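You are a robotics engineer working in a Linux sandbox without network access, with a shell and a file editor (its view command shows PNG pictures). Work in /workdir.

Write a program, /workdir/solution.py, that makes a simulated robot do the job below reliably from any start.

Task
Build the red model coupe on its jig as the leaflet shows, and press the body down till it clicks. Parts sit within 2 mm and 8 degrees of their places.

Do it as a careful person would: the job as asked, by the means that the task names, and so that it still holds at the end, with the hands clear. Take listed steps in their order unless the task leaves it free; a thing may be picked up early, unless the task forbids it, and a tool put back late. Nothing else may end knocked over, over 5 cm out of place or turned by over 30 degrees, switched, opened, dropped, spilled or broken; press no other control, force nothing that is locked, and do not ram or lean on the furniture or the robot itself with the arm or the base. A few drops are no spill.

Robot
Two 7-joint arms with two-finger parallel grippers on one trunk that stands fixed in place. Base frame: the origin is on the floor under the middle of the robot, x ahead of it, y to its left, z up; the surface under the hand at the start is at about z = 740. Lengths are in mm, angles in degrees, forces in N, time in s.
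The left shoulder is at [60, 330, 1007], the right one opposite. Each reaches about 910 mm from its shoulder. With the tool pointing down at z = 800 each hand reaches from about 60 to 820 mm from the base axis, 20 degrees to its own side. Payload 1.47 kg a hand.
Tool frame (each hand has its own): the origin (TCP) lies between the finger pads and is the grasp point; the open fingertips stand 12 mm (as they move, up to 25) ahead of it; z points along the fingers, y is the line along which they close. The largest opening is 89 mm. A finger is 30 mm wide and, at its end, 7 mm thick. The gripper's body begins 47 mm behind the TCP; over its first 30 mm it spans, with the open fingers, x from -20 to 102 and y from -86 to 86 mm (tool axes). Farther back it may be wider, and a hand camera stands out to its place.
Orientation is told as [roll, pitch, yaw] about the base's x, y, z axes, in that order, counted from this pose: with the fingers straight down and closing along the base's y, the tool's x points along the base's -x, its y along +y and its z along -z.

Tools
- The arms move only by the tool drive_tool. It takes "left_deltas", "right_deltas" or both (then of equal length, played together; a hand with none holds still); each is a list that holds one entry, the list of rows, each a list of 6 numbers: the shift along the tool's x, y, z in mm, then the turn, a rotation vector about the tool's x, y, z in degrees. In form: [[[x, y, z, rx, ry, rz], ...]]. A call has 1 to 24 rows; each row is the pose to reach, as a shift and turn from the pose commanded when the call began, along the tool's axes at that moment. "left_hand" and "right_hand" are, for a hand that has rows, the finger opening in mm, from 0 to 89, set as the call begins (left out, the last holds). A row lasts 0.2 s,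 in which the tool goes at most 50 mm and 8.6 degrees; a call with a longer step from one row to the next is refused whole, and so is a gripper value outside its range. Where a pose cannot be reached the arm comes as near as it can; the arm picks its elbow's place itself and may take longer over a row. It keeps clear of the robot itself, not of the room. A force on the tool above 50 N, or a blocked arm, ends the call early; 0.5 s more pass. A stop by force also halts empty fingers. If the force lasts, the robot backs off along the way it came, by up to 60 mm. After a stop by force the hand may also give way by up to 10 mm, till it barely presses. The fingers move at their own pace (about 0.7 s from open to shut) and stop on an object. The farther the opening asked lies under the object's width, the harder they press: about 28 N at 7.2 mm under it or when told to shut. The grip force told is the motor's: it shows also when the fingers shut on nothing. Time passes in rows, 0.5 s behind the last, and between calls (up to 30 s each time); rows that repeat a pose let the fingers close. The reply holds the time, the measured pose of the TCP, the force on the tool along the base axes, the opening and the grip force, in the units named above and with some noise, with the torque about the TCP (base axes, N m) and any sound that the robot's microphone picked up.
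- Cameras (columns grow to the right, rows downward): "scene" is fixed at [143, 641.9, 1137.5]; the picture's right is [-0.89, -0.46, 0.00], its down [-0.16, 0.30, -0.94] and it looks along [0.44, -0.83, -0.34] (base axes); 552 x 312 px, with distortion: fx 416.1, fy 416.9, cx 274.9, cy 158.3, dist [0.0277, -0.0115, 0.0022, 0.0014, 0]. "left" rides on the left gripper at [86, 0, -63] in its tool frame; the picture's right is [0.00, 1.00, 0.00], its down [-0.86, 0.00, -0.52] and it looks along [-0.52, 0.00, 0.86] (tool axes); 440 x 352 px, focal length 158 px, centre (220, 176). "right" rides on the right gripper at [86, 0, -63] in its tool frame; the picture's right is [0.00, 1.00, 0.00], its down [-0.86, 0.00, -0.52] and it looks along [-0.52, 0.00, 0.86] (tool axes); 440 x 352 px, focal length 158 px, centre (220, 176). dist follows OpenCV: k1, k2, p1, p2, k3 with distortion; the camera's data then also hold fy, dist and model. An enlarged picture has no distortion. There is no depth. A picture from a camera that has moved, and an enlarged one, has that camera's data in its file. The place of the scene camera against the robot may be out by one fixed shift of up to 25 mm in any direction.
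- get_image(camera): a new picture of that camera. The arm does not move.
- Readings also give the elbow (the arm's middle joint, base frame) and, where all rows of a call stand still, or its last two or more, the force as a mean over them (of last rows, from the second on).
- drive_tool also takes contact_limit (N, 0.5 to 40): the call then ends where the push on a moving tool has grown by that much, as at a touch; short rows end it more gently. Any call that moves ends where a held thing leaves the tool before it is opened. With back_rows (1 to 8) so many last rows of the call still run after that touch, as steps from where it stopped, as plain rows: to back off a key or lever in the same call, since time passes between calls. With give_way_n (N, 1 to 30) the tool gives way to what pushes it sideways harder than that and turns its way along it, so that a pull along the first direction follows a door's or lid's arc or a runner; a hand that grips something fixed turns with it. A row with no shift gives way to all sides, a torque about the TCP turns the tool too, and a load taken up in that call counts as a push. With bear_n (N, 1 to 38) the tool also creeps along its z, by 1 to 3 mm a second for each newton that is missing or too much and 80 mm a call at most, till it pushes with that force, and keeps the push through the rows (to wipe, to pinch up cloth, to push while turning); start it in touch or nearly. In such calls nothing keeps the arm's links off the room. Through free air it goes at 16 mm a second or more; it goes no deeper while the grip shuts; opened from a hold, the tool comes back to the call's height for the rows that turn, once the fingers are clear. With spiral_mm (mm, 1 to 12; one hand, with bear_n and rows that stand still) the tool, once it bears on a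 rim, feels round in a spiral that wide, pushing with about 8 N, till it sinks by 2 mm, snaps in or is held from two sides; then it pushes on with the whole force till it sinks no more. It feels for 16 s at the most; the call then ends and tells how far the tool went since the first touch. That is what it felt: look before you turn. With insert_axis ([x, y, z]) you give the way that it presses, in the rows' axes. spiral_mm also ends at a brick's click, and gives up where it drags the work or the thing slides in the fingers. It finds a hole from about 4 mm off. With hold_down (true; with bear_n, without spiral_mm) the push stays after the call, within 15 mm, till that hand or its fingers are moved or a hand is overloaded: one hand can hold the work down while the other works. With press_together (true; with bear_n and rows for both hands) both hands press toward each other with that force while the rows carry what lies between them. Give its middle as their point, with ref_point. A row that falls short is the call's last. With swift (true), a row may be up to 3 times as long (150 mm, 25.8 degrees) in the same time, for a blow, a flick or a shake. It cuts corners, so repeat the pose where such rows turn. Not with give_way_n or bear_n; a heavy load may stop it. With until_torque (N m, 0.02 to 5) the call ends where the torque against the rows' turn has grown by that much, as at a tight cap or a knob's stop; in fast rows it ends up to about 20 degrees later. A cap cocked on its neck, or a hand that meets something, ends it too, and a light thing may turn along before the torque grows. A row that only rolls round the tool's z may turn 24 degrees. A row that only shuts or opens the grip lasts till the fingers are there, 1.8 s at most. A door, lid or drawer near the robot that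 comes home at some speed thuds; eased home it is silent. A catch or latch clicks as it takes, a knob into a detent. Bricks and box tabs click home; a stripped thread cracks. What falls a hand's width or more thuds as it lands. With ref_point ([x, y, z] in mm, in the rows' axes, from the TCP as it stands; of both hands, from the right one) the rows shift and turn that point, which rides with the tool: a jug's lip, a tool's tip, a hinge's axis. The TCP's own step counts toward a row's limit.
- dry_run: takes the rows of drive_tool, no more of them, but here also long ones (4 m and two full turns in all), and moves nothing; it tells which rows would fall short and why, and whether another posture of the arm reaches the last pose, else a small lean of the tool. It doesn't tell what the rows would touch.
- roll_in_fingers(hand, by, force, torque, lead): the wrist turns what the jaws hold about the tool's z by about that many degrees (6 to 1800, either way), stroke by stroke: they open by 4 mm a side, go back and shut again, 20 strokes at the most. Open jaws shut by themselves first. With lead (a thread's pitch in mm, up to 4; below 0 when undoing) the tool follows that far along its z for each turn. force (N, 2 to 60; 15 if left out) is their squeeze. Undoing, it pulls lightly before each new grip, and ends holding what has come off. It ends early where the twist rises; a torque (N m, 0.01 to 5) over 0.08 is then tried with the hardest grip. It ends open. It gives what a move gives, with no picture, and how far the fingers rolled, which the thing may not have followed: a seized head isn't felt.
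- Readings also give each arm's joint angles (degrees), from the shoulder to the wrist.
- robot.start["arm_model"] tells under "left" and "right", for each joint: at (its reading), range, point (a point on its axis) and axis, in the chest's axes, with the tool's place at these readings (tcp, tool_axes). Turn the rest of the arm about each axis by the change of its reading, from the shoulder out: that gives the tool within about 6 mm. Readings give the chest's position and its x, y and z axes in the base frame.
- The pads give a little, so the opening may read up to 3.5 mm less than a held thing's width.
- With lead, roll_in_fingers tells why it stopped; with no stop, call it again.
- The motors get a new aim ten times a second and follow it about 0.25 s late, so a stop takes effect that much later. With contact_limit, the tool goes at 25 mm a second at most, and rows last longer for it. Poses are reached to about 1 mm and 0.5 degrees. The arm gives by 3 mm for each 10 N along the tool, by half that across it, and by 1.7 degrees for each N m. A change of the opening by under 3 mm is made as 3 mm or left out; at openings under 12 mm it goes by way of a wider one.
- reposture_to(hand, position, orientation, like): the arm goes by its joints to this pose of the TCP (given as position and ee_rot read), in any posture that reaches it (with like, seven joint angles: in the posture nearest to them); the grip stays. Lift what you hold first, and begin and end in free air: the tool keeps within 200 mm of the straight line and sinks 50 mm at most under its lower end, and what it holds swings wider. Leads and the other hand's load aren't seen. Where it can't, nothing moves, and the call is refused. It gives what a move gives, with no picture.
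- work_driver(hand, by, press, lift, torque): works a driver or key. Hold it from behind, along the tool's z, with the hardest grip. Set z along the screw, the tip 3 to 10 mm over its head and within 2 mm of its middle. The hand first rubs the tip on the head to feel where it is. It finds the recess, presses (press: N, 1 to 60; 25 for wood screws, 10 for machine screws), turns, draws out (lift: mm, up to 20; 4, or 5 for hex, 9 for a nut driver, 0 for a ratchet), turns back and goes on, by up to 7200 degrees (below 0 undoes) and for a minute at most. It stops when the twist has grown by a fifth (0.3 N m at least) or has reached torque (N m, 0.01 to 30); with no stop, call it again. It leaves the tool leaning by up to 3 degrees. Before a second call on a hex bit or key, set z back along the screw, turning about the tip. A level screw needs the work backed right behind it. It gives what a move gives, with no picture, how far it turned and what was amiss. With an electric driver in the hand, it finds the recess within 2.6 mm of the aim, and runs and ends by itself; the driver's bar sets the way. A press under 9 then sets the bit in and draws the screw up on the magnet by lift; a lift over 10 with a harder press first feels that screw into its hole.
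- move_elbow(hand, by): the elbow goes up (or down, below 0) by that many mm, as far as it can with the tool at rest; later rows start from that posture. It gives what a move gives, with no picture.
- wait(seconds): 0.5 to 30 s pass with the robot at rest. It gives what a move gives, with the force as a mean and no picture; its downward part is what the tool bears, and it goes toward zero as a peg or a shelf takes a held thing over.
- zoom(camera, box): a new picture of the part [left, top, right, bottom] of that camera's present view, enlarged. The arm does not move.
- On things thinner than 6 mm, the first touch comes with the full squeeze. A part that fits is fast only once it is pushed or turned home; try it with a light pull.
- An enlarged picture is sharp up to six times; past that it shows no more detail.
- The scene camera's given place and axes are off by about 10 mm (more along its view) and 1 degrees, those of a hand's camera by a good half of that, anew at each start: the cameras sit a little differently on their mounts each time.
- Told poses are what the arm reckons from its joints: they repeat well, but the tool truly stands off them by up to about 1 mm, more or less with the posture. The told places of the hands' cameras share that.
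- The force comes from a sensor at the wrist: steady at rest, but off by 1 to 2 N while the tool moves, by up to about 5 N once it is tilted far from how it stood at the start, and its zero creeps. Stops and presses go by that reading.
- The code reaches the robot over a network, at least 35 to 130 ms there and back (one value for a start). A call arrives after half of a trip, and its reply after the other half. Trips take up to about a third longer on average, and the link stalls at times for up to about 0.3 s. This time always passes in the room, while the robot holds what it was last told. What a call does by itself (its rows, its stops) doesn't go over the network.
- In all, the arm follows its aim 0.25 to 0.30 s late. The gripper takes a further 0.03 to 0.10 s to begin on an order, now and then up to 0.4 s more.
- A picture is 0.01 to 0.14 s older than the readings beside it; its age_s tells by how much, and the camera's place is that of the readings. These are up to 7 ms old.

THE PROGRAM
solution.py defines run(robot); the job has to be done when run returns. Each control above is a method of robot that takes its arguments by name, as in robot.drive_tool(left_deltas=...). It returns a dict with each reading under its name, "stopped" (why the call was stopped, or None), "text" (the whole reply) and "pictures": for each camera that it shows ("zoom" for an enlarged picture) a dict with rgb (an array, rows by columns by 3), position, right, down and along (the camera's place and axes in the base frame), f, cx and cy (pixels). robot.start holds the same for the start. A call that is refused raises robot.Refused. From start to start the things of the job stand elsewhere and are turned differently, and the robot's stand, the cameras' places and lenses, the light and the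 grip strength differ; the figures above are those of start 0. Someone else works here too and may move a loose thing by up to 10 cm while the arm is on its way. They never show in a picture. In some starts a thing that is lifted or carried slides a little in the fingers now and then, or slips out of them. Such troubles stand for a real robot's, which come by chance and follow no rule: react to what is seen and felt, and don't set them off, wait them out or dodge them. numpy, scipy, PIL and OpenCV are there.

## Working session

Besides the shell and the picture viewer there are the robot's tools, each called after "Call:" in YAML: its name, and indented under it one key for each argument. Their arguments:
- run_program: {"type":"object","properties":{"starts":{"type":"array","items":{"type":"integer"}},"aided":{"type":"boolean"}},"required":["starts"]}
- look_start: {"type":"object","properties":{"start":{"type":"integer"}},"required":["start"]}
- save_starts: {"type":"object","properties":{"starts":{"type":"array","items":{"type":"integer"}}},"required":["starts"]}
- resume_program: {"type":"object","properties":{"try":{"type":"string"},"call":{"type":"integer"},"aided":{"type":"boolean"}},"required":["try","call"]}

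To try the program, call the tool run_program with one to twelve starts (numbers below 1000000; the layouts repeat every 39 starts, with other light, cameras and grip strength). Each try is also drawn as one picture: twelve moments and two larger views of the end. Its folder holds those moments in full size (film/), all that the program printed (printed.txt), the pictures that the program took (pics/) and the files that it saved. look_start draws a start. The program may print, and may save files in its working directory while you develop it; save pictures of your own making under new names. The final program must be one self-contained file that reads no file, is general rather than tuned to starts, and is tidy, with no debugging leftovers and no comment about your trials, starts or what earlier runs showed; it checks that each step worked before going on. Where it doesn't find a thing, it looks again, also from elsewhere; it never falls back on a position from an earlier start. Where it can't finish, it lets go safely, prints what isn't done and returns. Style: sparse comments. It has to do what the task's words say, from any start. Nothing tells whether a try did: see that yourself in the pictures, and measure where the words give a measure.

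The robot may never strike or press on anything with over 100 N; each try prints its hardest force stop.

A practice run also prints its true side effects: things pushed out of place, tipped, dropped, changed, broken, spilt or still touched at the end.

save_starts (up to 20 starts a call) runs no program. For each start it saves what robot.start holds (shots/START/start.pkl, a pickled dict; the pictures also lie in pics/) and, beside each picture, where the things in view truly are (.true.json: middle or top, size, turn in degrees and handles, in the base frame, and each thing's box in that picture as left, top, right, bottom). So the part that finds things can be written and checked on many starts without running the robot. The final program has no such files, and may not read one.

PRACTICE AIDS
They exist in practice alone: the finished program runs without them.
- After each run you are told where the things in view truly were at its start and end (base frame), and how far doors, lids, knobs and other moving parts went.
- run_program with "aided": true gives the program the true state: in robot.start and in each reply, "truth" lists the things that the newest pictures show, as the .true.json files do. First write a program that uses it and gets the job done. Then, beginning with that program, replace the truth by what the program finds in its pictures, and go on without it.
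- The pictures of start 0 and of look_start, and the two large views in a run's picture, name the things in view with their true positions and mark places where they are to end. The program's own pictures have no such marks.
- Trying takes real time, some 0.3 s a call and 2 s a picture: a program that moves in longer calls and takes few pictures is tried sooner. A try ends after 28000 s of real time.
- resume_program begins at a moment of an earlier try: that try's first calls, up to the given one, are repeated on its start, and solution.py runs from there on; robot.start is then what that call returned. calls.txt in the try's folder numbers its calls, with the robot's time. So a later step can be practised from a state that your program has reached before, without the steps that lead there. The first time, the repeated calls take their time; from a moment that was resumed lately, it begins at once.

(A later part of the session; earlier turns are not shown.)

```bash
cd /workdir && cat src/h_plan.py src/j_hands.py
```

```text
from g_find import *  #DEV

# ---------------------------------------------------------------- choosing grips

PICK_GAP, RELEASE_GAP = 6.0, 3.0  # how much wider than the part the fingers stand
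REGRIP_COST = 4.0
LEANS = np.array([turn(x=roll) @ turn(y=pitch) @ DOWN for roll in (0, -11, 11, -22, 22) for pitch in range(-55, 56, 5)])
WOBBLES = np.array([turn(x, y) for x, y in ((0, 0), (10, 0), (-10, 0), (0, 10), (0, -10))])

Pick = namedtuple("Pick", "arm grip held width square")  # grip: the tool in the part's frame; held: the part in the tool's


def tightness(room, least=0.6):
    return np.where(room > least, 0.3 * np.maximum(3.3 - room, 0) ** 2, np.inf)


def pose_costs(table, arms, part, tools, widths, gap, easy_lean):
    """By arm, the costs of the tool's poses; these are given by symmetry and grip."""
    strain = np.array([arm.strain(tools) + 0.2 * arm.strain(shift(z=40) @ tools) - arm.sign * tools[..., 1, 3] / 1000 for arm in arms])
    room = np.zeros(tools.shape[:2])
    for i, width in itertools.product(range(len(tools)), set(widths)):
        some = (lean_of(tools[i]) < 66) & (strain[:, i].min(0) < np.inf) & (widths == width)
        if some.any():
            room[i, some] = table.room(tools[i, some], width - 2, min(width + gap, WIDEST), part)
    return strain + tightness(room) + (lean_of(tools) / easy_lean) ** 2


def hand_height(tools, width):
    """How far the hand stands over z = 0 in each of these poses."""
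    corners = hand_corners(width - 2, min(width + PICK_GAP, WIDEST))
    return (tools[..., 2, :3] @ corners.T + tools[..., 2, 3:] - 8 * (corners[:, 2] < -40)).min(-1)


def taking_costs(tools, widths):
    """The costs of taking a part off a bare table with the tool in these poses."""
    room = np.zeros(len(tools))
    for width in set(widths):
        room[widths == width] = hand_height(tools[widths == width], width)
    return tightness(room, 1.0) + np.where(lean_of(tools) < 62, (lean_of(tools) / 45) ** 2, np.inf)


def leaving_costs(kind, grips, widths, stance_costs):
    """By grip and lean, the cost of leaving a part on a bare table and of going on from the stance that it settles in."""
    turns, which = np.unique(grips[:, :3, :3].round(4), axis=0, return_inverse=True)
    which = which.ravel()
    ups = np.einsum("tij,lwj->tlwi", turns, (WOBBLES @ LEANS[:, None])[..., 2, :3])
    faces, ups = kind.settled(ups), ups[:, :, 0]
    lowest = (ups @ kind.shape.corners.T).min(-1)
    tipping = ups @ kind.centre - lowest - kind.face_heights[faces[..., 0]]
    by_turn = (lean_of(LEANS) / 45) ** 2 + tipping / 2.5 + stance_costs[kind.stance_of_face[faces]].mean(-1)
    gap = lowest[which] - np.einsum("gli,gi->gl", ups[which], grips[:, :3, 3]) + 1
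    for width in set(widths):
        gap[widths == width] -= hand_height(LEANS, width)
    return np.where(gap < 12, by_turn[which] + np.maximum(gap, 0) / 2.5, np.inf)


def pinches(part):
    """Grips, with widths and costs, on whatever stands out from a part that lies awkwardly."""
    cloud, found = apply(part.pose, part.shape.cloud), []
    for yaw, pitch, roll in itertools.product(range(0, 180, 10), (0, -25, 25), (0, -15, 15)):
        frame = tool_pose(apply(part.pose, part.kind.centre), yaw, pitch) @ turn(x=roll)
        points = apply(inv(frame), cloud)
        for side, depth in itertools.product((0, -7, 7, -14, 14, -21, 21, -30, 30), (3, 4.5, 6, 9, 13)):
            between = points[abs(points[:, 0] - side) < 14]
            if len(between):
                tip = between[:, 2].min() + depth
                between = between[between[:, 2] < tip - 0.7]
                ends = between[:, 1].min(), between[:, 1].max()
                one, other = (between[abs(between[:, 1] - end) < 0.8][:, ::2] for end in ends)
                overlap = np.minimum(one.max(0), other.max(0)) - np.maximum(one.min(0), other.min(0))
                width, skew = np.ceil(ends[1] - ends[0]), norm(np.minimum(overlap, 0))
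                if 2 < width < 82 and skew < 0.25 * width and max(one[:, 1].min(), other[:, 1].min()) < tip - 2.2:
                    cost = 8 * skew / width + 8 / np.sqrt(np.prod(np.maximum(overlap, 0) + 1)) + 0.05 * abs(one[:, 0].mean())
                    found += [(inv(part.pose) @ frame @ shift(side, np.mean(ends), tip - tip_reach(width)) @ turn(z=flip), width, cost)
                              for flip in (0, 180)]
    return part.kind.unhindered(*map(np.array, zip(*found)), 0)


class Plan:
    """What it costs to get a part to its place from each grip, be it by setting it down and taking it anew."""

    def __init__(self, table, arms, part, goal):
        self.table, self.arms, self.part, self.goal = table, arms, part, goal
        kind = part.kind
        grips, widths, own = kind.grips
        self.direct = pose_costs(table, arms, part, (goal @ kind.symmetries)[:, None] @ grips, widths, RELEASE_GAP, 18).min(1)
        rests = np.array([kind.lying(stance, np.zeros(3)) for stance in kind.stances])
        taking = np.min([[taking_costs(rest @ symmetry @ grips, widths) for rest in rests] for symmetry in kind.symmetries], axis=0) + own
        taking[1:] += (rests[1:, 2] @ np.r_[kind.centre, 1])[:, None] / 8  # a tall stance is shaky
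        self.via_table = np.full(len(grips), np.inf)
        for _ in range(4):
            self.stance_costs = np.minimum((taking + np.minimum(self.direct.min(0), self.via_table)).min(1), 40)
            self.via_table = leaving_costs(kind, grips, widths, self.stance_costs).min(1) + REGRIP_COST

    def choices(self):
        """Sets of grips, the squarest first: the grips by symmetry, how they end up holding, widths, costs, spare opening."""
        kind = self.part.kind
        grips, widths, own = kind.grips
        grips, own = kind.symmetries[:, None] @ grips, own + np.minimum(self.direct, self.via_table)[:, None]
        for rolls in ([0], [-6, 6], [-12, 12], [-20, 20]):
            rolled = np.vstack([grips @ shift(z=15) @ turn(x=roll) @ shift(z=-15) for roll in rolls])
            yield rolled, np.vstack([grips] * len(rolls)), widths, own, 0.4 * rolls[-1], True
        grips, widths, own = pinches(self.part)
        yield grips[None], grips[None], widths, own + leaving_costs(kind, grips, widths, self.stance_costs).min(1) / 8, 0, False

    def picks(self):
        """Ways to take the part as it lies, best first; a grip that failed twice is not tried again."""
        part = self.part
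        for grips, holding, widths, own, spare, square in self.choices():
            tools = part.pose @ grips
            costs = pose_costs(self.table, self.arms, part, tools, widths, PICK_GAP + spare, 45) + own
            failures = sum((abs(tools - tool)[..., :3, :] < (0.2, 0.2, 0.2, 6)).all((-1, -2)) for tool in part.failed_grips)
            costs += np.where(failures > 1, np.inf, 3 * failures)
            while costs.min() < np.inf:
                hand, *best = np.unravel_index(costs.argmin(), costs.shape)
                best = tuple(best)
                print(f"  pick {self.arms[hand].side} cost {costs.min():.1f} w{widths[best[1]]:.0f} lean {lean_of(tools[best]):.0f} spare {spare} {square}")  #DEV
                yield Pick(self.arms[hand], grips[best], inv(holding[best]), widths[best[1]], square)
                costs[hand][abs(tools - tools[best])[..., :3, :3].max((-1, -2)) < 0.2] = np.inf

    def fitting(self, arm, held, width):
        """The cost of fitting the part as it is held, and the tool's pose for it."""
        tools = self.goal @ self.part.kind.symmetries @ inv(held)
        room = self.table.room(tools, width - 2, width + RELEASE_GAP, self.part)
        costs = arm.strain(tools) + tightness(room + 0.4, 0.45) + (lean_of(tools) / 18) ** 2
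        costs += abs(arm.wrist_turn(tools) - arm.wrist_turn(arm.pose)) / 300
        return costs.min(), tools[costs.argmin()]

    def setting_down(self, arm, held, width, spot):
        """The cost of setting the part down at a free spot and going on from there, and the tool's pose for it."""
        leaving = leaving_costs(self.part.kind, inv(held)[None], np.array([width]), self.stance_costs)
        corners = [apply(lean @ held, self.part.shape.corners) for lean in LEANS]
        tools = np.array([shift(*-np.r_[points.mean(0)[:2], min(points[:, 2].min(), hand_height(lean, width) - 1)]) @ lean
                          for points, lean in zip(corners, LEANS)])
        tools = np.array([shift(*spot) @ turn(z=yaw) @ tools for yaw in range(0, 360, 20)])
        costs = np.minimum(leaving, 60 + lean_of(LEANS)) + REGRIP_COST + arm.strain(tools)
        costs += abs(tools[..., 0, 2]) + abs(arm.wrist_turn(tools) - arm.wrist_turn(arm.pose)) / 600
        return costs.min(), tools.reshape(-1, 4, 4)[costs.argmin()]
from i_bench import *  #DEV

# ---------------------------------------------------------------- handling a part

SQUEEZE = 8.0  # how far under a part's width the fingers are told to shut
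TOUCH = 4.0  # N


class Hold:
    """A part between an arm's fingers."""

    def __init__(self, arm, part, held):
        self.arm, self.part, self.width = arm, part, arm.opening
        self.set(held)

    def set(self, held):
        self.held, self.part.pose = held, self.arm.pose @ held
        self.arm.load = apply(held, self.part.shape.corners)

    @property
    def lost(self):
        return self.arm.opening < max(self.width - 5, 1.5)


def misplacement(kind, pose, goal):
    """The shift of the middle along the goal's axes, and the turn, from the goal to the pose."""
    nearest = max(inv(goal) @ pose @ kind.symmetries, key=np.trace)
    spin = untwist(nearest)[3:] * kind.turns_that_matter
    return np.r_[apply(nearest, kind.shape.middle) - kind.shape.middle, spin]


def fit_in_hand(part, view, expected):
    """The support and the pose of a part between the fingers; it may have slid and tipped, or sit askew."""
    tip = view.tool @ shift(z=tip_reach(view.opening) - 3)
    down = unit(np.cross(tip[:3, 1], np.cross(tip[:3, 1], UP)))
    slides = np.arange(-6, 11, 1.5)
    searches = ((1.05, slides, [0], range(-12, 13, 4), [0]), (3.15, (-3, 0, 3), range(-21, 22, 3), (-3, 0, 3), range(-4, 5, 2)),
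                (1.05, slides, [0], range(-90, 91, 5), [0]))
    fits = []
    for reach, *ways in searches:
        guesses = [shift(*down * slid) @ tip @ turn(*spin) @ inv(tip) @ expected for slid, *spin in itertools.product(*ways)]
        pose = best_fit(part.shape, [view], guesses, lattice(reach, 0.35) @ tip[:3, :3].T, (0.1, 1, 3, 1, 2, 2), view.tool, expected)
        fits.append((edge_support(part.shape, [view], pose), pose))
        if fits[-1][0] > (0.75 if len(fits) == 1 else 0.9) * part.clarity:
            break
    return max(fits, key=lambda fit: fit[0])


class Hands(Bench):
    def __init__(self, robot):
        super().__init__(robot)
        self.hold = None

    def approach(self, plan):
        for pick in itertools.islice(plan.picks(), 6):
            with suppress(OutOfReach):
                self.go(pick.arm, plan.part.pose @ pick.grip @ shift(z=-28), min(pick.width + PICK_GAP, WIDEST))
                return pick
        raise Setback(f"no way was found to take the {plan.part.kind.name}")

    def pick(self, plan, wary):
        """Lifts the part; tells whether it is held squarely."""
        part = plan.part
        arm, grip, held, width, square = self.approach(plan)
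        view = self.look_at(arm, part, 8)
        seen = best_fit(part.shape, [view], [part.pose], lattice(2, 0.35), (1, 1, 0.02, 0.02, 0.02, 0.1))
        print("pre", (seen - part.pose)[:3, 3].round(1), edge_support(part.shape, [view], seen).round(2))  #DEV
        part.pose = seen
        note("pre", [view], part)  #DEV
        if edge_support(part.shape, [view], seen) < (0.7 if wary else 0.45) * part.clarity:
            raise Setback(f"the {part.kind.name} has moved")
        tool = seen @ grip
        if not (arm.move(tool @ shift(z=-16), stride=4, contact_limit=TOUCH) and arm.move(tool, stride=1.5, contact_limit=TOUCH)):
            if not close(arm.pose, tool, 1.8, 2):
                arm.move(tool @ shift(z=-28), stride=10)
                part.failed_grips.append(tool)
                raise Setback(f"the fingers did not get down to the {part.kind.name}")
        arm.grip(width - SQUEEZE)
        astray = apply(inv(arm.pose) @ tool, 20 * UP) - 20 * UP
        print("grip", arm.opening, width, astray.round(1), arm.force)  #DEV
        self.hold = Hold(arm, part, shift(astray[0], 0, astray[2]) @ held)
        if abs(arm.opening - width) > (3 if square else 8) or self.hold.lost:
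            self.release(max(width - arm.opening, 0) + PICK_GAP)
            part.failed_grips.append(tool)
            raise Setback(f"the fingers missed the {part.kind.name}")
        aside = self.way_out(part, tool, width)
        if not arm.move(shift(*aside) @ tool, shift(*aside + 14 * UP) @ tool, stride=4, contact_limit=3 * TOUCH) and not self.hold.lost:
            if arm.reply["stopped"]:
                self.release()
                raise Setback(f"the {part.kind.name} did not come free")
        return square

    def way_out(self, part, tool, width):
        """The shift that frees the part from under whatever overhangs it."""
        cloud = apply(part.pose, part.shape.skin[:200])
        things = [(shape, inv(pose)) for shape, pose in self.table.things(part) if shape is not BOARD]

        def rubbing(aside):
            way = np.vstack([np.linspace(0.5 * UP, aside, 5), aside * 0.85 + np.arange(3, 36, 3)[:, None] * UP])
            points = (cloud + way[:, None]).reshape(-1, 3)
            return sum((shape.distance(apply(into, points)) < 0).sum() for shape, into in things) + norm(aside)

        asides = [apply(turn(z=yaw), [distance, 0, 0.8]) for distance in (5, 10, 18, 30) for yaw in range(0, 360, 30)]
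        room = self.table.room(np.array([shift(*aside) @ tool for aside in asides]), width, width, part)
        return min([np.zeros(3), *np.array(asides)[room > 1]], key=rubbing)

    def look_in_hand(self):
        hold = self.hold
        arm, part = hold.arm, hold.part
        shape = part.shape  #DEV
        hold.set(hold.held)
        view = self.look_at(arm, part, 9)
        support, pose = fit_in_hand(part, view, view.tool @ hold.held)
        print("hand", (apply(inv(view.tool) @ pose, shape.middle) - apply(hold.held, shape.middle)).round(1), untwist(inv(view.tool) @ pose @ inv(hold.held))[3:].round(1), support.round(2))  #DEV
        if support > 0.3:
            hold.set(inv(view.tool) @ pose)
        note("hand", [view], part)  #DEV
        if hold.lost:
            raise Setback(f"the {part.kind.name} slipped out of the fingers")

    def release(self, gap=RELEASE_GAP + 0.3):
        """Eases the push, opens till the fingers press on nothing, and draws back."""
        hold, self.hold = self.hold, None
        arm = hold.arm
        hold.set(hold.held)
        arm.load = np.zeros((0, 3))
        arm.move(shift(z=max((arm.pose - arm.aim)[2, 3], 0)) @ arm.aim)
        for opening in np.minimum(hold.width + gap + np.array([0, 3.3, 6.6]), WIDEST):
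            arm.grip(opening)
            if arm.squeeze < 1 and abs(arm.opening - opening) < 1:
                break
            print("   still squeezing", opening, arm.opening, arm.squeeze)  #DEV
        arm.move(arm.aim @ shift(z=-22), stride=3, contact_limit=2 * TOUCH)

    def free_spot(self, part):
        """A level place, well clear of everything, where both arms can work."""
        table = self.table
        local = lattice(300, 15) + [0, 0, MAT_Z]
        beyond = beyond_board(local).max(1)
        local[beyond > 0, 2] = TABLE_Z
        spots = apply(table.jig, local)
        cloud = np.vstack([apply(pose, shape.cloud[::5]) for shape, pose in table.things(part) if shape is not BOARD]
                          + [apply(table.jig, BOARD.cloud[BOARD.cloud[:, 2] > MAT_Z + 1])])
        room = np.minimum(cKDTree(cloud[:, :2]).query(spots[:, :2])[0], np.where(beyond > 0, beyond + 10, 30 - beyond))
        costs = 5 * np.maximum(part.shape.radius + 70 - room, 0) + norm(spots[:, :2] - (450, 0), axis=1)
        return spots[np.where(spots[:, 0] > 390, costs, np.inf).argmin()]

    def set_down(self, plan):
        hold = self.hold
        arm, spot = hold.arm, self.free_spot(hold.part)
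        for _ in range(3):
            cost, tool = plan.setting_down(arm, hold.held, hold.width, spot)
            print("set down", round(cost, 1), spot.round(), lean_of(tool).round())  #DEV
            with suppress(OutOfReach):
                self.go(arm, shift(z=12) @ tool)
                rest = tool @ hold.held
                self.look_in_hand()
                if close(tool @ hold.held, rest, 12, 6):
                    break
        self.touch_down(spot[2])

    def touch_down(self, level):
        arm, part, width = self.hold.arm, self.hold.part, self.hold.width
        lowest = np.vstack([apply(arm.aim, arm.load) + 1.5 * UP, apply(arm.aim, hand_corners(width, width + PICK_GAP)) - 0.5 * UP])[:, 2].min()
        rest = shift(z=level - lowest) @ arm.aim
        if lowest < level + 17 or arm.move(shift(z=13) @ rest, stride=5, contact_limit=TOUCH):
            arm.move(rest, stride=1, contact_limit=0.6 * TOUCH)
        self.release(PICK_GAP)
        part.pose = part.kind.toppled(part.pose)

    def let_go(self):
        """Leaves the hands empty after a setback."""
        hold = self.hold
        if hold and not hold.lost:
            spot = self.free_spot(hold.part)
            with suppress(Setback):
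                self.go(hold.arm, shift(*spot + 30 * UP - apply(hold.arm.aim, hold.arm.load).min(0)) @ hold.arm.aim)
            if not hold.lost:
                self.touch_down(spot[2])
        if self.hold:
            print("LOST", hold.part.kind.name, apply(inv(self.table.jig) @ hold.arm.pose @ hold.held, hold.part.shape.middle).round())  #DEV
            self.release()
```

```bash
cd /workdir && cat src/d_arm.py src/d_table.py
```

```text
from b_shapes import *  #DEV
from c_fit import *  #DEV

# ---------------------------------------------------------------- the arms

DOWN = turn(y=180)


class Stuck(Exception):
    """The job cannot go on."""


class Setback(Exception):
    """A step went wrong and is to be begun again."""


class OutOfReach(Setback):
    """Another pose may serve."""


def tool_pose(position, yaw=0.0, pitch=0.0):
    return shift(*position) @ turn(z=yaw) @ turn(y=-pitch) @ DOWN


def lean_of(tools):
    return np.degrees(np.arccos(np.clip(-tools[..., 2, 2], -1, 1)))


def yaw_of(tools):
    """The yaw that is left once the tool's lean is undone."""
    return heading(-tools[..., :2, 0] - tools[..., :2, 2] * tools[..., 2:3, 0] / (1.000001 - tools[..., 2:3, 2]))


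class Arm:
    def __init__(self, robot, side):
        self.robot, self.side = robot, side
        self.sign = 1 if side == "left" else -1
        self.shoulder = np.add(robot.start["chest position"], robot.start["arm_model"][side]["point"][0])
        self.mount = np.eye(4)  # the camera's true pose in its told one
        self.offset = np.zeros(3)  # brings this arm's readings into the frame that both arms share
        self.load = np.zeros((0, 3))  # the corners of what it holds
        self.barred = []  # poses that it failed to reach
        self.heard = ""
        self.lens = View(robot.start["pictures"][side])
        self.bias_terms = np.c_[np.diag([0.1, 0.1, 1, 0.1, 0.1, 0.1]), np.zeros(6)]
        self.read(robot.start)
        self.reconcile(self.lens)
        self.told_aim, self.arrivals = self.told, 1

    def read(self, reply):
        self.reply, self.fresh = reply, not reply["stopped"]
        self.heard += str(reply.get("heard", ""))
        self.opening, self.squeeze, self.joints = (reply[f"{self.side}_{name}"] for name in ("opening", "grip_force", "joint angles"))
        self.force = np.array(reply[f"{self.side}_contact_force"], float)
        roll, pitch, yaw = reply[f"{self.side}_ee_rot"]
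        self.told = shift(*reply[f"{self.side}_position"]) @ turn(z=yaw) @ turn(y=pitch) @ turn(x=roll) @ DOWN
        return reply

    def reconcile(self, view):
        """Pictures tell the tool's place otherwise than readings do: by a shift fixed in the room and one fixed on the hand."""
        gap = (view.given @ inv(CAMERA) - self.told)[:3, 3]
        self.bias_terms = np.vstack([self.bias_terms, np.c_[np.eye(3), self.told[:3, :3], gap]])
        self.room_bias, self.hand_bias = np.linalg.lstsq(self.bias_terms[:, :6], self.bias_terms[:, 6], rcond=None)[0].reshape(2, 3)
        self.fresh = False

    def place(self, view):
        view.tool = shift(*self.offset - self.room_bias) @ view.given @ inv(CAMERA) @ shift(*-self.hand_bias)
        view.pose = view.tool @ CAMERA @ self.mount

    @property
    def pose(self):
        return shift(*self.offset) @ self.told

    @property
    def aim(self):
        """The pose last commanded, which the next rows start from."""
        return shift(*self.offset) @ self.told_aim

    def stretch(self, tools):
        """The distance from shoulder to wrist."""
        axis = tools[..., :3, 2]
        to_wrist = tools[..., :3, 3] - 247 * axis - self.shoulder
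        axial = (to_wrist * axis).sum(-1)
        return np.hypot(axial, norm(np.cross(to_wrist, axis), axis=-1) - 76)

    def bearing(self, tools):
        return heading(tools[..., :3, 3] - 150 * tools[..., :3, 2] - self.shoulder)

    def wrist_turn(self, tools):
        """From 0 to 360; the last joint's stops lie at both ends."""
        return (yaw_of(tools) - self.bearing(tools)) % 360

    def strain(self, tools):
        """Zero for an easy pose, infinite for one out of reach."""
        stretch, wound = self.stretch(tools), abs(self.wrist_turn(tools) - 180)
        inward = -(unit(tools[..., :2, 3] - self.shoulder[:2]) * tools[..., :2, 2]).sum(-1)
        nearness = np.maximum([(stretch - 600) / 36, (310 - stretch) / 50, (wound - 140) / 26, (inward - 0.2) / 0.5], 0)
        reached = nearness.max(0) < 1
        for pose in self.barred:
            reached &= (abs(tools - pose)[..., :3, :] > (0.12, 0.12, 0.12, 45)).any((-1, -2))
        return np.where(reached, (nearness ** 2).sum(0), np.inf)

    def drive(self, poses, opening=None, **options):
        """Tells whether the rows ran to their end."""
        if opening is not None:
            options[f"{self.side}_hand"] = float(np.clip(opening, 0, WIDEST))
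        rows = np.array([untwist(inv(self.aim) @ pose) for pose in poses])
        stopped = self.read(self.robot.drive_tool(**{f"{self.side}_deltas": [rows.tolist()]}, **options))["stopped"]
        said = [l.replace("the force on the tool changed by as much as", "touch#").split("#")[0][:130] for l in self.reply["text"].split("\n") if not l.startswith(("left_", "right_", "chest", "clock", "stops so", "hardest")) and "joints allow" not in l]  #DEV
        if said: print("   said", said, self.force)  #DEV
        self.told_aim, start = self.told_aim @ twist(rows[-1]), self.told_aim
        if stopped:  # the aim is left on the rows' line, as far along as the tool got
            line = np.vstack([np.linspace(a, b, 30) for a, b in zip([0 * rows[0], *rows], rows)])
            self.told_aim = start @ twist(line[norm(line - untwist(inv(start) @ self.told), axis=1).argmin()])
            self.arrivals = 0
        if not close(self.aim, self.pose, 2.5 + 0.7 * norm(self.force), 2):
            self.told_aim, self.arrivals = self.told, 1
        return not stopped

    def arrive(self):
        """At rest in free air the tool stands, on average, where it is aimed."""
        self.arrivals = min(self.arrivals + 1, 10)
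        self.told_aim = self.told_aim @ twist(untwist(inv(self.aim) @ self.pose) / self.arrivals)

    def leg(self, start, goal, stride=35.0):
        """Even steps from one pose to another, turning the way that keeps the wrist off its stops."""
        lean0, lean1 = (unit(np.cross(-UP, tool[:3, 2])) * lean_of(tool) for tool in (start, goal))
        yaw = yaw_of(start)
        swing = (yaw_of(goal) - yaw + 180) % 360 - 180
        wound = 180 + self.sign * self.joints[6] + swing + self.bearing(start) - self.bearing(goal)
        swing += 360 * round((self.wrist_turn(goal) - wound) / 360)
        count = int(max(norm((goal - start)[:3, 3]) / stride, np.hypot(swing, norm(lean1 - lean0)) / 6.5)) + 1
        return [shift(*(start + (goal - start) * t)[:3, 3]) @ turn(*(lean0 + (lean1 - lean0) * t)) @ turn(z=yaw + swing * t) @ DOWN
                for t in np.arange(1, count + 1) / count]

    def move(self, *goals, opening=None, stride=40.0, **options):
        """Goes through the poses and comes to rest; tells whether it got there."""
        path = [self.aim]
        for goal in goals:
            step = untwist(inv(path[-1]) @ goal)
            count = int(max(norm(step[:3]) / stride, norm(step[3:]) / 7.5)) + 1
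            path += [path[-1] @ twist(step * t) for t in np.arange(1, count + 1) / count]
        path = path[1:] + 3 * path[-1:]
        for first in range(0, len(path), 24):
            if not close(self.aim, path[first], 49, 8.5) or not self.drive(path[first:first + 24], opening, **options):
                return False
        return close(self.pose, goals[-1], 4, 3)

    def glide(self, *goals, **options):
        """Moves through free air; tells whether it got there."""
        if self.move(*goals, **options):
            self.arrive()
            return True
        if self.reply["stopped"]:
            raise Setback(f"the {self.side} arm was stopped on its way")
        return False

    def straighten(self):
        """Brings the elbow back over the line from shoulder to wrist; it drifts aside as the arm works."""
        like = np.array(self.joints)
        like[[0, 2, 6]] = -self.sign * self.bearing(self.pose), 0, self.sign * (self.wrist_turn(self.pose) - 180)
        self.read(self.reply)
        self.told_aim, self.arrivals = self.told, 5
        self.read(self.robot.reposture_to(hand=self.side, position=self.reply[f"{self.side}_position"],
                                          orientation=self.reply[f"{self.side}_ee_rot"], like=like.tolist()))
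        print("  straight", self.side, like.round(), np.round(self.joints), untwist(inv(self.aim) @ self.pose).round(1), self.reply["stopped"])  #DEV
        if not close(self.aim, self.pose, 2.5, 2):
            self.told_aim, self.arrivals = self.told, 1

    def grip(self, opening):
        self.drive([self.aim] * 2, opening)

    def zoom(self, pixel, half_height):
        half = np.clip(half_height, self.lens.size[1] / 12, self.lens.size[1] / 2) * self.lens.size / self.lens.size[1]
        pixel = np.clip(pixel, half, self.lens.size - half)
        window = np.r_[pixel - half, pixel + half].round().astype(int).tolist()
        for _ in range(5):  # the arm may still be creeping
            view = View(self.robot.zoom(camera=self.side, box=window)["pictures"]["zoom"])
            if self.fresh:
                self.reconcile(view)
            self.place(view)
            before, self.told = self.told, shift(*-self.offset) @ view.tool
            if close(before, self.told, 0.28, 0.18):
                break
        view.opening = self.opening
        view.blockers = [(FINGER, pose) for pose in finger_poses(view.tool, self.opening)]
        view.call = getattr(self.robot, "n", 0)  #DEV
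        return view

    def look(self, points, border=4.0):
        """An enlarged picture that holds the points."""
        in_camera = apply(inv(self.pose @ CAMERA @ self.mount), points)
        pixels = self.lens.pixels(in_camera)
        low, high = pixels.min(0), pixels.max(0)
        half = ((high - low) / 2 / self.lens.size).max() * self.lens.size[1]
        return self.zoom((low + high) / 2, half + border * self.lens.focal / max(in_camera[:, 2].mean(), 50))

    def look_wide(self):
        return self.zoom(self.lens.size / 2, self.lens.size[1] / 2)

    def viewpoint(self, eye, yaw, pitch=0.0):
        """The tool's pose that puts the camera at the eye."""
        return tool_pose(eye, yaw, pitch) @ shift(*-CAMERA[:3, 3])

    def eased(self, tool, pivot):
        """The pose tipped about the pivot, toward the shoulder, as far as the reach demands."""
        axis = unit(np.cross(pivot - self.shoulder, UP))
        tools = np.array([shift(*pivot) @ turn(*axis * tip) @ shift(*-pivot) @ tool for tip in range(0, 40, 3)])
        return tools[np.argmin(self.strain(tools) + 0.1 * np.arange(len(tools)))]
from d_arm import *  #DEV

# ---------------------------------------------------------------- what is on the table, and the ways round it

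WORK_AREA = 600.0  # to either side of the jig; a wall may stand beyond


class Part:
    def __init__(self, kind, pose):
        self.kind, self.shape, self.pose = kind, kind.shape, pose
        self.step = None  # that it was fitted in
        self.failed_grips = []
        self.clarity = 0.0  # how well its edges showed at the last close look

    @property
    def middle(self):
        return apply(self.pose, self.shape.middle)


class Table:
    def __init__(self):
        self.jig = self.leaflet = None
        self.parts = []

    @property
    def level(self):
        return TABLE_HEIGHT if self.jig is None else self.jig[2, 3] + TABLE_Z

    def loose(self, kind):
        return [part for part in self.parts[::-1] if part.kind is kind and not part.step]

    def near_car(self, point):
        return (abs(apply(inv(self.jig), point)[:2]) < (125, 75)).all()

    def things(self, without=None):
        fixed = [(PAN, self.jig), (BOARD, self.jig), (LEAFLET, self.leaflet)]
        return [thing for thing in fixed if thing[1] is not None] + [(part.shape, part.pose) for part in self.parts if part is not without]

    def hiding(self, view, shape, pose):
        """The view with the fingers and everything on the table in its way, but for this one thing."""
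        view = copy.copy(view)
        view.blockers = view.blockers[:2] + [(other, shift(z=-1.0) @ at) for other, at in self.things() if other is not shape or at is not pose]
        return view

    def depth_in_leaflet(self, points, wider):
        x, y, z = np.moveaxis(apply(inv(self.leaflet), points), -1, 0)
        return np.minimum(x - z * LEAFLET_SLOPE, 2 * (LEAFLET_HALF_WIDTH + wider - abs(y)))

    def room(self, tools, narrow, wide, without=None):
        """How far the hand stays from everything in each of these poses, which lie near one another."""
        cloud = np.vstack([apply(pose, shape.cloud) for shape, pose in self.things(without)])
        boxes = hand_boxes(narrow, wide)
        corners = tools[:, None, :3, 3] + hand_corners(narrow, wide) @ tools[:, :3, :3].transpose(0, 2, 1)
        local = apply(inv(self.jig), corners)
        floor = np.minimum(local[..., 2] - TABLE_Z, np.maximum(beyond_board(local).max(2), local[..., 2] - MAT_Z))
        leaflet = -0.85 * self.depth_in_leaflet(corners, 0) - 2
        room = (np.minimum(floor, leaflet) - 6 * (hand_corners(narrow, wide)[:, 2] < -40)).min(1)
        above = room > 0
        if above.any():
            distance = norm((cloud - tools[above, :3, 3].mean(0))[:, :2], axis=1)
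            fingers = room_around(tools[above], boxes[:4], cloud[distance < wide / 2 + 65])
            palm = room_around(tools[above], boxes[4:], cloud[distance < 220][::4]) - 9
            room[above] = np.min([room[above], fingers, palm], axis=0)
        return room

    def cleared(self, arm, tool):
        """The pose raised over everything, kept near the board and drawn back from the leaflet."""
        corners = np.vstack([hand_corners(0, WIDEST), arm.load])
        tops = [apply(part.pose, part.shape.corners)[:, 2].max() for part in self.parts]
        tool = shift(z=max(max(tops + [self.level + 52]) + 10 - apply(tool, corners)[:, 2].min(), 0)) @ tool
        if self.jig is not None:
            along = apply(inv(self.jig) @ tool, corners)[:, 0]
            tool = shift(*(min(WORK_AREA - along.max(), 0) + max(-WORK_AREA - along.min(), 0)) * self.jig[:3, 0]) @ tool
        if self.leaflet is None:
            return tool
        depth = self.depth_in_leaflet(apply(tool, corners), 44).max() + 12
        return shift(*-max(depth, 0) * self.leaflet[:3, 0]) @ tool

    def admits(self, arm, tool):
        return arm.strain(tool) < np.inf and close(tool, self.cleared(arm, tool), 0.5, 1)

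    def travel(self, arm, goal, opening=None):
        """Goes up, across over everything, and down."""
        for _ in range(2):
            if abs(arm.joints[2]) > 28 and arm.glide(shift(*(arm.shoulder - arm.aim[:3, 3])[:2] * 0.04, 30) @ self.cleared(arm, arm.aim)):
                with suppress(arm.robot.Refused):
                    arm.straighten()
            start, end = self.cleared(arm, arm.aim), self.cleared(arm, goal)
            if opening is not None and abs(opening - arm.opening) > 2 and not close(start, arm.aim, 3, 1):
                arm.glide(start)
            if arm.glide(start, *(self.cleared(arm, pose) for pose in arm.leg(start, end)), goal, opening=opening):
                return
            print("  travel fell short", untwist(inv(goal) @ arm.pose).round(1), arm.reply[f"{arm.side}_joint angles"], arm.stretch(goal).round(), arm.wrist_turn(goal).round(), lean_of(goal).round())  #DEV
        arm.barred.append(goal)
        raise OutOfReach(f"the {arm.side} arm did not get there")
```

```bash
cd /workdir && cat src/i_bench.py src/f_kit.py
```

```text
from h_plan import *  #DEV

# ---------------------------------------------------------------- looking over the bench

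# For one survey after another, from the board's middle and to either side: the camera's x and y, and the y that it looks at
STATIONS = [((10, 300, 190), (-130, 70, 190)),
            ((-20, 440, 380), (-160, 320, 190), (10, 90, 190)), ((-160, 440, 380), (10, 300, 190), (-130, 70, 190))]
LEAST_GAIN = 60  # of a part that is truly there, over three close views


def note(*_): pass  #DEV


class Bench:
    """Both arms and the table. One arm works while the other waits aside."""

    def __init__(self, robot):
        self.arms = [Arm(robot, side) for side in ("right", "left")]
        self.table = Table()
        self.stations = itertools.chain(STATIONS[:1], itertools.cycle(STATIONS[1:]))

    def park(self, arm, x=330, y=440, z=980):
        spot = tool_pose([x, y * arm.sign, z])
        spot = self.table.cleared(arm, tool_pose(spot[:3, 3], arm.bearing(spot) + np.clip(arm.wrist_turn(arm.pose), 70, 290)))
        if norm((arm.pose - spot)[:3, 3]) > 20:
            self.table.travel(arm, spot)

    def make_way(self, arm):
        self.park(self.arms[arm is self.arms[0]])

    def go(self, arm, tool, opening=None):
        self.make_way(arm)
        self.table.travel(arm, tool, opening)

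    def nearer_arm(self, point):
        return self.arms[int(point[1] > 0)]

    def set_up(self):
        """Finds the jig and trues both cameras on it."""
        table, waiting = self.table, self.arms[::-1]
        for veer, arm in itertools.product((0, 15, -12, 25), self.arms[::-1]):
            if arm not in waiting:
                continue
            try:
                self.make_way(arm)
                jig = calibrate(table, arm, find_jig(table, arm) if table.jig is None else table.jig, veer)
            except Setback as setback:
                print(f"Trying again: {setback}.")
                continue
            if table.jig is None:
                table.jig = jig
            arm.offset = (table.jig - jig)[:3, 3]
            waiting.remove(arm)
        if waiting:
            raise Stuck("the cameras do not make out the jig")

    def look_down(self, eye, patch, half):
        arm = self.nearer_arm(eye)
        self.go(arm, vantage(self.table, arm, eye, patch + lattice(half - 30, 40))[1], WIDEST)
        view = overview(arm, patch[:2] - half, patch[:2] + half, patch[2])
        true_up(view, self.table.jig)
        map_paints(view, self.table.jig)
        return view

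    def survey(self, wanted, ruled_out):
        """Finds the loose parts anew, from other places each time."""
        table = self.table
        middle = apply(table.jig, np.r_[BOARD_BOUNDS.mean(0), MAT_Z])
        stations = sorted((dy * side, aside * side, dx) for dx, dy, aside in next(self.stations) for side in SIDES)
        views = [self.look_down(middle + [dx, dy, 400], middle + [-40, aside, 5], 270) for dy, aside, dx in stations]
        if table.leaflet is None:
            table.leaflet = find_leaflet(views, table.jig)
        last_seen = [(part.kind, part.middle) for part in table.parts if not part.step]
        table.parts = [part for part in table.parts if part.step]
        for shape, pose in table.things():
            if shape is not BOARD:
                account_for(views, shape, pose)
        table.parts += [Part(kind, pose) for kind, pose in find_parts(wanted, views, table.jig, ruled_out, last_seen)]
        print("survey", *[p.kind.name[:4] + "%d,%d" % tuple(p.middle[:2]) for p in table.parts if not p.step])  #DEV
        return views

    def rummage(self, kind, last_seen):
        """Yields what may be a part of this kind that has fallen onto the car or close by it."""
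        table, shape = self.table, kind.shape
        middle = apply(table.jig, 10 * UP)
        views = [self.look_down(middle + [dx, dy, 250], middle, 170) for dx, dy in ((10, -90), (-90, 0), (10, 90))]
        for view, (other, pose) in itertools.product(views, table.things()):
            if other is not BOARD:
                discount(view, other, pose, kind.paint)
        spots = [spot for spot in likely_spots(kind, views, table.jig @ shift(z=25), 16 / shape.radius) if table.near_car(spot)]
        for spot in spots[:2] + sorted(spots[2:], key=lambda spot: norm((spot - last_seen)[:2]))[:16]:
            pose = max(fits_on_heap(kind, spot, views, table.things(), table.level), key=lambda fit: edge_gain(shape, views, fit))
            print("rummage", spot.round(), apply(pose, shape.middle).round(), round(edge_gain(shape, views, pose)), edge_support(shape, views, pose).round(2))  #DEV
            if edge_support(shape, views, pose) > 0.45:
                table.parts.append(Part(kind, pose))
                yield table.parts[-1]

    def viewpoints(self, arm, part):
        """Poses from which the camera sees the part close by, with the direction to the camera and a cost for each."""
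        lens, options = arm.lens, []
        points = apply(part.pose, part.shape.skin[:30])
        for azimuth, slant in itertools.product(range(0, 360, 30), (20, 40)):
            direction = apply(turn(z=azimuth) @ turn(y=-slant), UP)
            for distance, aside, pitch in itertools.product((125, 160, 220), (0, -50, 50, -90, 90), (0, 20, -15, 40)):
                tool = arm.viewpoint(part.middle + direction * (distance + part.shape.radius), azimuth + aside, pitch)
                lens.pose, lens.blockers = tool @ CAMERA, [(FINGER, pose) for pose in finger_poses(tool, WIDEST)]
                if arm.strain(tool) < 0.7 and self.table.admits(arm, tool) and lens.shows(points, 25).all():
                    lens.blockers = self.table.things(part)
                    options.append((tool, direction, distance / 400 + abs(aside) / 600 - lens.shows(points + 1.5 * UP).mean()))
                    break
        return options

    def look_at(self, arm, part, border):
        view = arm.look(apply(part.pose, part.shape.corners), border)
        return self.table.hiding(view, part.shape, part.pose)

    def tour(self, part, count, arm=None):
        """Takes a camera to places close by the part, in directions well apart; yields the arm at each."""
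        first = arm or self.nearer_arm(part.middle)
        taken = []
        for arm in sorted(self.arms, key=lambda other: other is not first):
            options = self.viewpoints(arm, part) if len(taken) < count else []
            while options and len(taken) < count:
                costs = [cost + abs(arm.wrist_turn(tool) - arm.wrist_turn(arm.pose)) / 1500 + direction[2]
                         + 3 * sum(np.exp(-angle(direction, other) / 25) for other in taken) for tool, direction, cost in options]
                tool, direction, _ = options.pop(int(np.argmin(costs)))
                with suppress(OutOfReach):
                    self.go(arm, tool, WIDEST)
                    taken.append(direction)
                    yield arm
        if not taken:
            raise Setback(f"no camera gets near the {part.kind.name}")

    def examine(self, part):
        """Settles how the part lies; tells whether it is there at all, and not some other part in its stead."""
        table, kind, shape = self.table, part.kind, part.shape
        views = [self.look_at(arm, part, 14) for arm in self.tour(part, 3)]
        guesses = [search(shape, views, [part.pose @ twin], lattice(7, 0.7, (-2, 0, 2)), 0.5, 1)[0] for twin in [np.eye(4)] + kind.twins]
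        fits = close_fits(kind, guesses, part.middle, views, table.jig)
        if max(edge_gain(shape, views, pose) for pose in fits) < 2 * LEAST_GAIN:
            fits += fits_on_heap(kind, part.middle, views, table.things(part), table.level)
        scores = [edge_gain(shape, views, pose) * (1 + 0.05 * kind.upright(pose)) for pose in fits]
        part.pose = fits[int(np.argmax(scores))]
        part.clarity = edge_support(shape, views, part.pose)
        print("examine", kind.name, np.sort(np.round(scores).astype(int))[::-1][:5], part.clarity.round(2), part.middle.round(1), round(angle(part.pose[:3, 2], UP)))  #DEV
        note("examine", views, part)  #DEV
        if part.clarity < 0.4 or max(scores) < LEAST_GAIN:
            return False
        rivals = [other for other in SMALL_KINDS if other is not kind and max(scores) < 2.5 * LEAST_GAIN and not part.step]
        gains = [edge_gain(other.shape, views, pose) for other in rivals for pose in close_fits(other, [], part.middle, views, table.jig)
                 if clash(shape, part.pose, other.shape, pose)]
        if rivals: print("rivals", np.sort(np.round(gains))[::-1][:4])  #DEV
        return max(gains, default=0) < 1.2 * max(scores)
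from e_cal import *  #DEV

# ---------------------------------------------------------------- the kit

HALF_TURN = turn(z=180)


def righting(up):
    """The least turn that makes this direction point up."""
    return turn(*unit(np.cross(up, UP) + [1e-6, 0, 0]) * angle(up, UP))


class Kind:
    """A sort of part. Its symmetries leave it the same; its twins only look nearly the same.

    A hold is the axis along which the fingers close, the block that they close on, and a cost."""

    def __init__(self, name, shape, paint, holds, symmetries=(), twins=(), from_behind=0.0):
        self.name, self.shape, self.paint, self.holds = name, shape, list(PAINTS).index(paint), holds
        self.from_behind = from_behind  # the cost of a grip that shows the camera only the part's back
        self.symmetries = np.array([np.eye(4), *symmetries])
        spins = np.array([untwist(symmetry)[3:] for symmetry in self.symmetries])
        self.turns_that_matter = ~((abs(spins) > 1) & (norm(spins, axis=1, keepdims=True) < 20)).any(0)
        self.twins = [shift(*shape.middle) @ twin @ shift(*-shape.middle) for twin in twins]
        self.centre = shape.skin.mean(0)
        faces = np.unique(ConvexHull(shape.corners).equations.round(4), axis=0)
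        self.face_ups, self.face_heights = -faces[:, :3], -(faces[:, :3] @ self.centre + faces[:, 3])
        self.ups = np.array([UP])  # the ways in which it can lie, upright first
        for up in self.face_ups[self.settled(np.vstack([np.eye(3)[:2], -np.eye(3)]))]:
            if (self.symmetries[:, :3, :3] @ up @ self.ups.T).max() < 0.95:
                self.ups = np.vstack([self.ups, up])
        self.stances = [righting(up) for up in self.ups]
        self.stance_of_face = (self.face_ups @ self.symmetries[:, :3, :3] @ self.ups.T).max(0).argmax(1)

    def settled(self, ups):
        """The face that it comes to lie on, let go with each of these ways up."""
        first, onward = ((ways @ (self.face_ups.T / self.face_heights)).argmax(-1) for ways in (ups, self.face_ups))
        return onward[onward[onward[onward]]][first]

    def upright(self, pose):
        return (pose @ self.symmetries)[:, 2, 2].max() > 0.8

    def toppled(self, pose):
        """The pose that it tips into when it is let go on a level top."""
        foot = min(apply(pose, self.shape.corners), key=lambda corner: corner[2])
        return shift(*foot) @ righting(pose[:3, :3] @ self.face_ups[self.settled(pose[2, :3])]) @ shift(*-foot) @ pose

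    def lying(self, attitude, spot):
        """The pose with the middle over the spot and the lowest point level with it."""
        return shift(*spot - np.r_[apply(attitude, self.shape.middle)[:2], apply(attitude, self.shape.corners)[:, 2].min()]) @ attitude

    @cached_property
    def grips(self):
        """The tool's poses in the part's frame, with the width and the cost of each."""
        tools, widths, costs = [], [], []
        for axis, block, penalty in self.holds:
            frame = shift(*block.mean(0)) @ dict(x=turn(z=90), y=turn(), z=turn(x=90))[axis] @ DOWN
            length, width, height = np.ptp(apply(inv(frame), block), axis=0)
            face = apply(frame, lattice(7, 1)[:, [0, 2, 1]] / 15 * [length, 0, height])
            for pitch, flip in itertools.product([0] if len(self.symmetries) > 30 else range(0, 360, 15), (0, 180)):
                turned = frame @ turn(y=pitch) @ turn(z=flip)
                x, _, z = apply(inv(turned), face).T
                for side, depth in itertools.product((0, -4, 4, -7, 7, -10, 10, -14, 14), np.arange(z.min() + 3, z.max() + 4, max(1.2, z.max() / 4))):
                    covered = (abs(x - side) < 14.5) & (z < depth - 0.7) & (z > depth - 34)
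                    area = covered.mean() * length * height
                    if area > min(20, 0.5 * length * height):
                        lever = norm((face[covered].mean(0) - block.mean(0))[:2])
                        tools.append(turned @ shift(side, 0, depth - tip_reach(width)))
                        widths.append(width)
                        costs.append(penalty + 6 / np.sqrt(area) + 0.08 * lever + 0.01 * abs(side))
        tools = np.array(tools)
        return self.unhindered(tools, np.array(widths), costs + self.from_behind * ((tools @ CAMERA)[:, 0, 3] < 0), 1.3)

    def unhindered(self, tools, widths, costs, deeper):
        """Those grips in which the open fingers, even so much deeper, stay off the part itself."""
        free = np.ones(len(tools), bool)
        for width in set(widths):
            free[widths == width] = room_around(tools[widths == width] @ shift(z=deeper), hand_boxes(width + 3, width + 3), self.shape.cloud) > 0.5
        return tools[free], widths[free], costs[free]


AXLE = Kind("wheel set", axle_shape(), "black",
            [("y", box(-9, 9, -38.5, 38.5, -9, 9), 0), ("y", box(-9, 9, 28.5, 38.5, -12, 12), 3), ("x", box(-13, 13, 29.5, 37.5, -3, 3), 3)],
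            [turn(z=way) @ turn(y=roll) for way in (0, 180) for roll in range(0, 360, 10)][1:])
ENGINE = Kind("engine", engine_shape(), "steel",
              [("x", box(-18.3, 19.3, -12, 12, 5, 14.5), 0), ("y", box(-14, 14, -20.35, 20.35, 8.5, 14.5), 0)], twins=[HALF_TURN])
PLENUM = Kind("plenum", plenum_shape(), "steel", [(axis, box(-15.05, 15.05, -5.55, 5.55, 0, 9), cost) for axis, cost in zip("xyz", (0, 1, 1))],
              [HALF_TURN])
SILENCER = Kind("silencer", silencer_shape(), "bronze",
                [("y", box(-5.5, 5.5, -21.05, 21.05, 0, 12), 0), ("x", box(-7.4, 5.55, -21, 21, 0, 12), 1.5), ("z", box(-5.5, 5.5, -21, 21, 0, 12), 1)],
                twins=[HALF_TURN])
SPARE = Kind("spare wheel", spare_shape(), "yellow", [("y", box(-4, 4, -11, 11, 0.5, 7.5), 0), ("z", box(-8, 8, -8, 8, 0, 8), 1)],
             [turn(z=yaw) for yaw in range(15, 360, 15)])
TUB = Kind("tub", tub_shape(), "red", [("y", box(-18, 18, -32.25, 32.25, 0, 14), 0), ("x", box(-33.95, 33.95, -20, 20, 0, 9.7), 0.3)])
SEAT = Kind("seat", seat_shape(), "tan",
            [("y", box(-16.5, -13.5, -6.8, 6.8, 22.5, 30), 0), ("y", box(-12, -8, -9.05, 9.05, 5, 20), 0), ("y", box(-11, 11, -9.65, 9.65, 0, 4), 0.3),
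             ("z", box(-2, 10, -9, 9, 0, 5.8), 1.5)], from_behind=1.5)
DASHBOARD = Kind("dashboard", dashboard_shape(), "red",
                 [("y", box(-6, 6, -29, 29, 0, 8.9), 0), ("x", box(-6.05, 6.05, -25, 6, 0, 8.9), 1), ("z", box(-6, 6, -25, 6, 0, 8.9), 1.5)])
BODY = Kind("body", body_shape(), "red", [("y", box(-12, 20, -39.8, 39.8, 7, 21), 0)])
WING = Kind("wing", wing_shape(), "black", [("y", box(-8.8, 7.8, -34.08, 34.08, 4.1, 12.7), 0), ("x", box(-7.9, 7.3, -20, 20, 6, 10.7), 3)],
            twins=[HALF_TURN])
SMALL_KINDS = [ENGINE, PLENUM, SILENCER, SEAT, DASHBOARD]
PLAINEST_FIRST = [[BODY], [TUB], [DASHBOARD], [SPARE], [SEAT], [ENGINE], [WING], [AXLE], [SILENCER, PLENUM]]

Step = namedtuple("Step", "kind base place")  # a part, the part that it goes on (None: the floor pan) and its place there
STEPS = [Step(AXLE, None, (-51, 0, 4.2)), Step(AXLE, None, (56, 0, 4.2)), Step(ENGINE, None, (-53.25, 0, 0.2)),
         Step(PLENUM, ENGINE, (0.4, 10, 14.9)), Step(PLENUM, ENGINE, (0.4, -10, 14.9)), Step(SILENCER, None, (-82, 0, 0)),
         Step(SPARE, None, (75, 0, 0.3)), Step(TUB, None, (3, 0, 0)), Step(SEAT, TUB, (-8.35, 16, 1.8)), Step(SEAT, TUB, (-8.35, -16, 1.8)),
         Step(DASHBOARD, TUB, (25.25, 0, 9.9)), Step(BODY, None, (0, 0, -1.7)), Step(WING, BODY, (-80, 0, 31.4))]
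```

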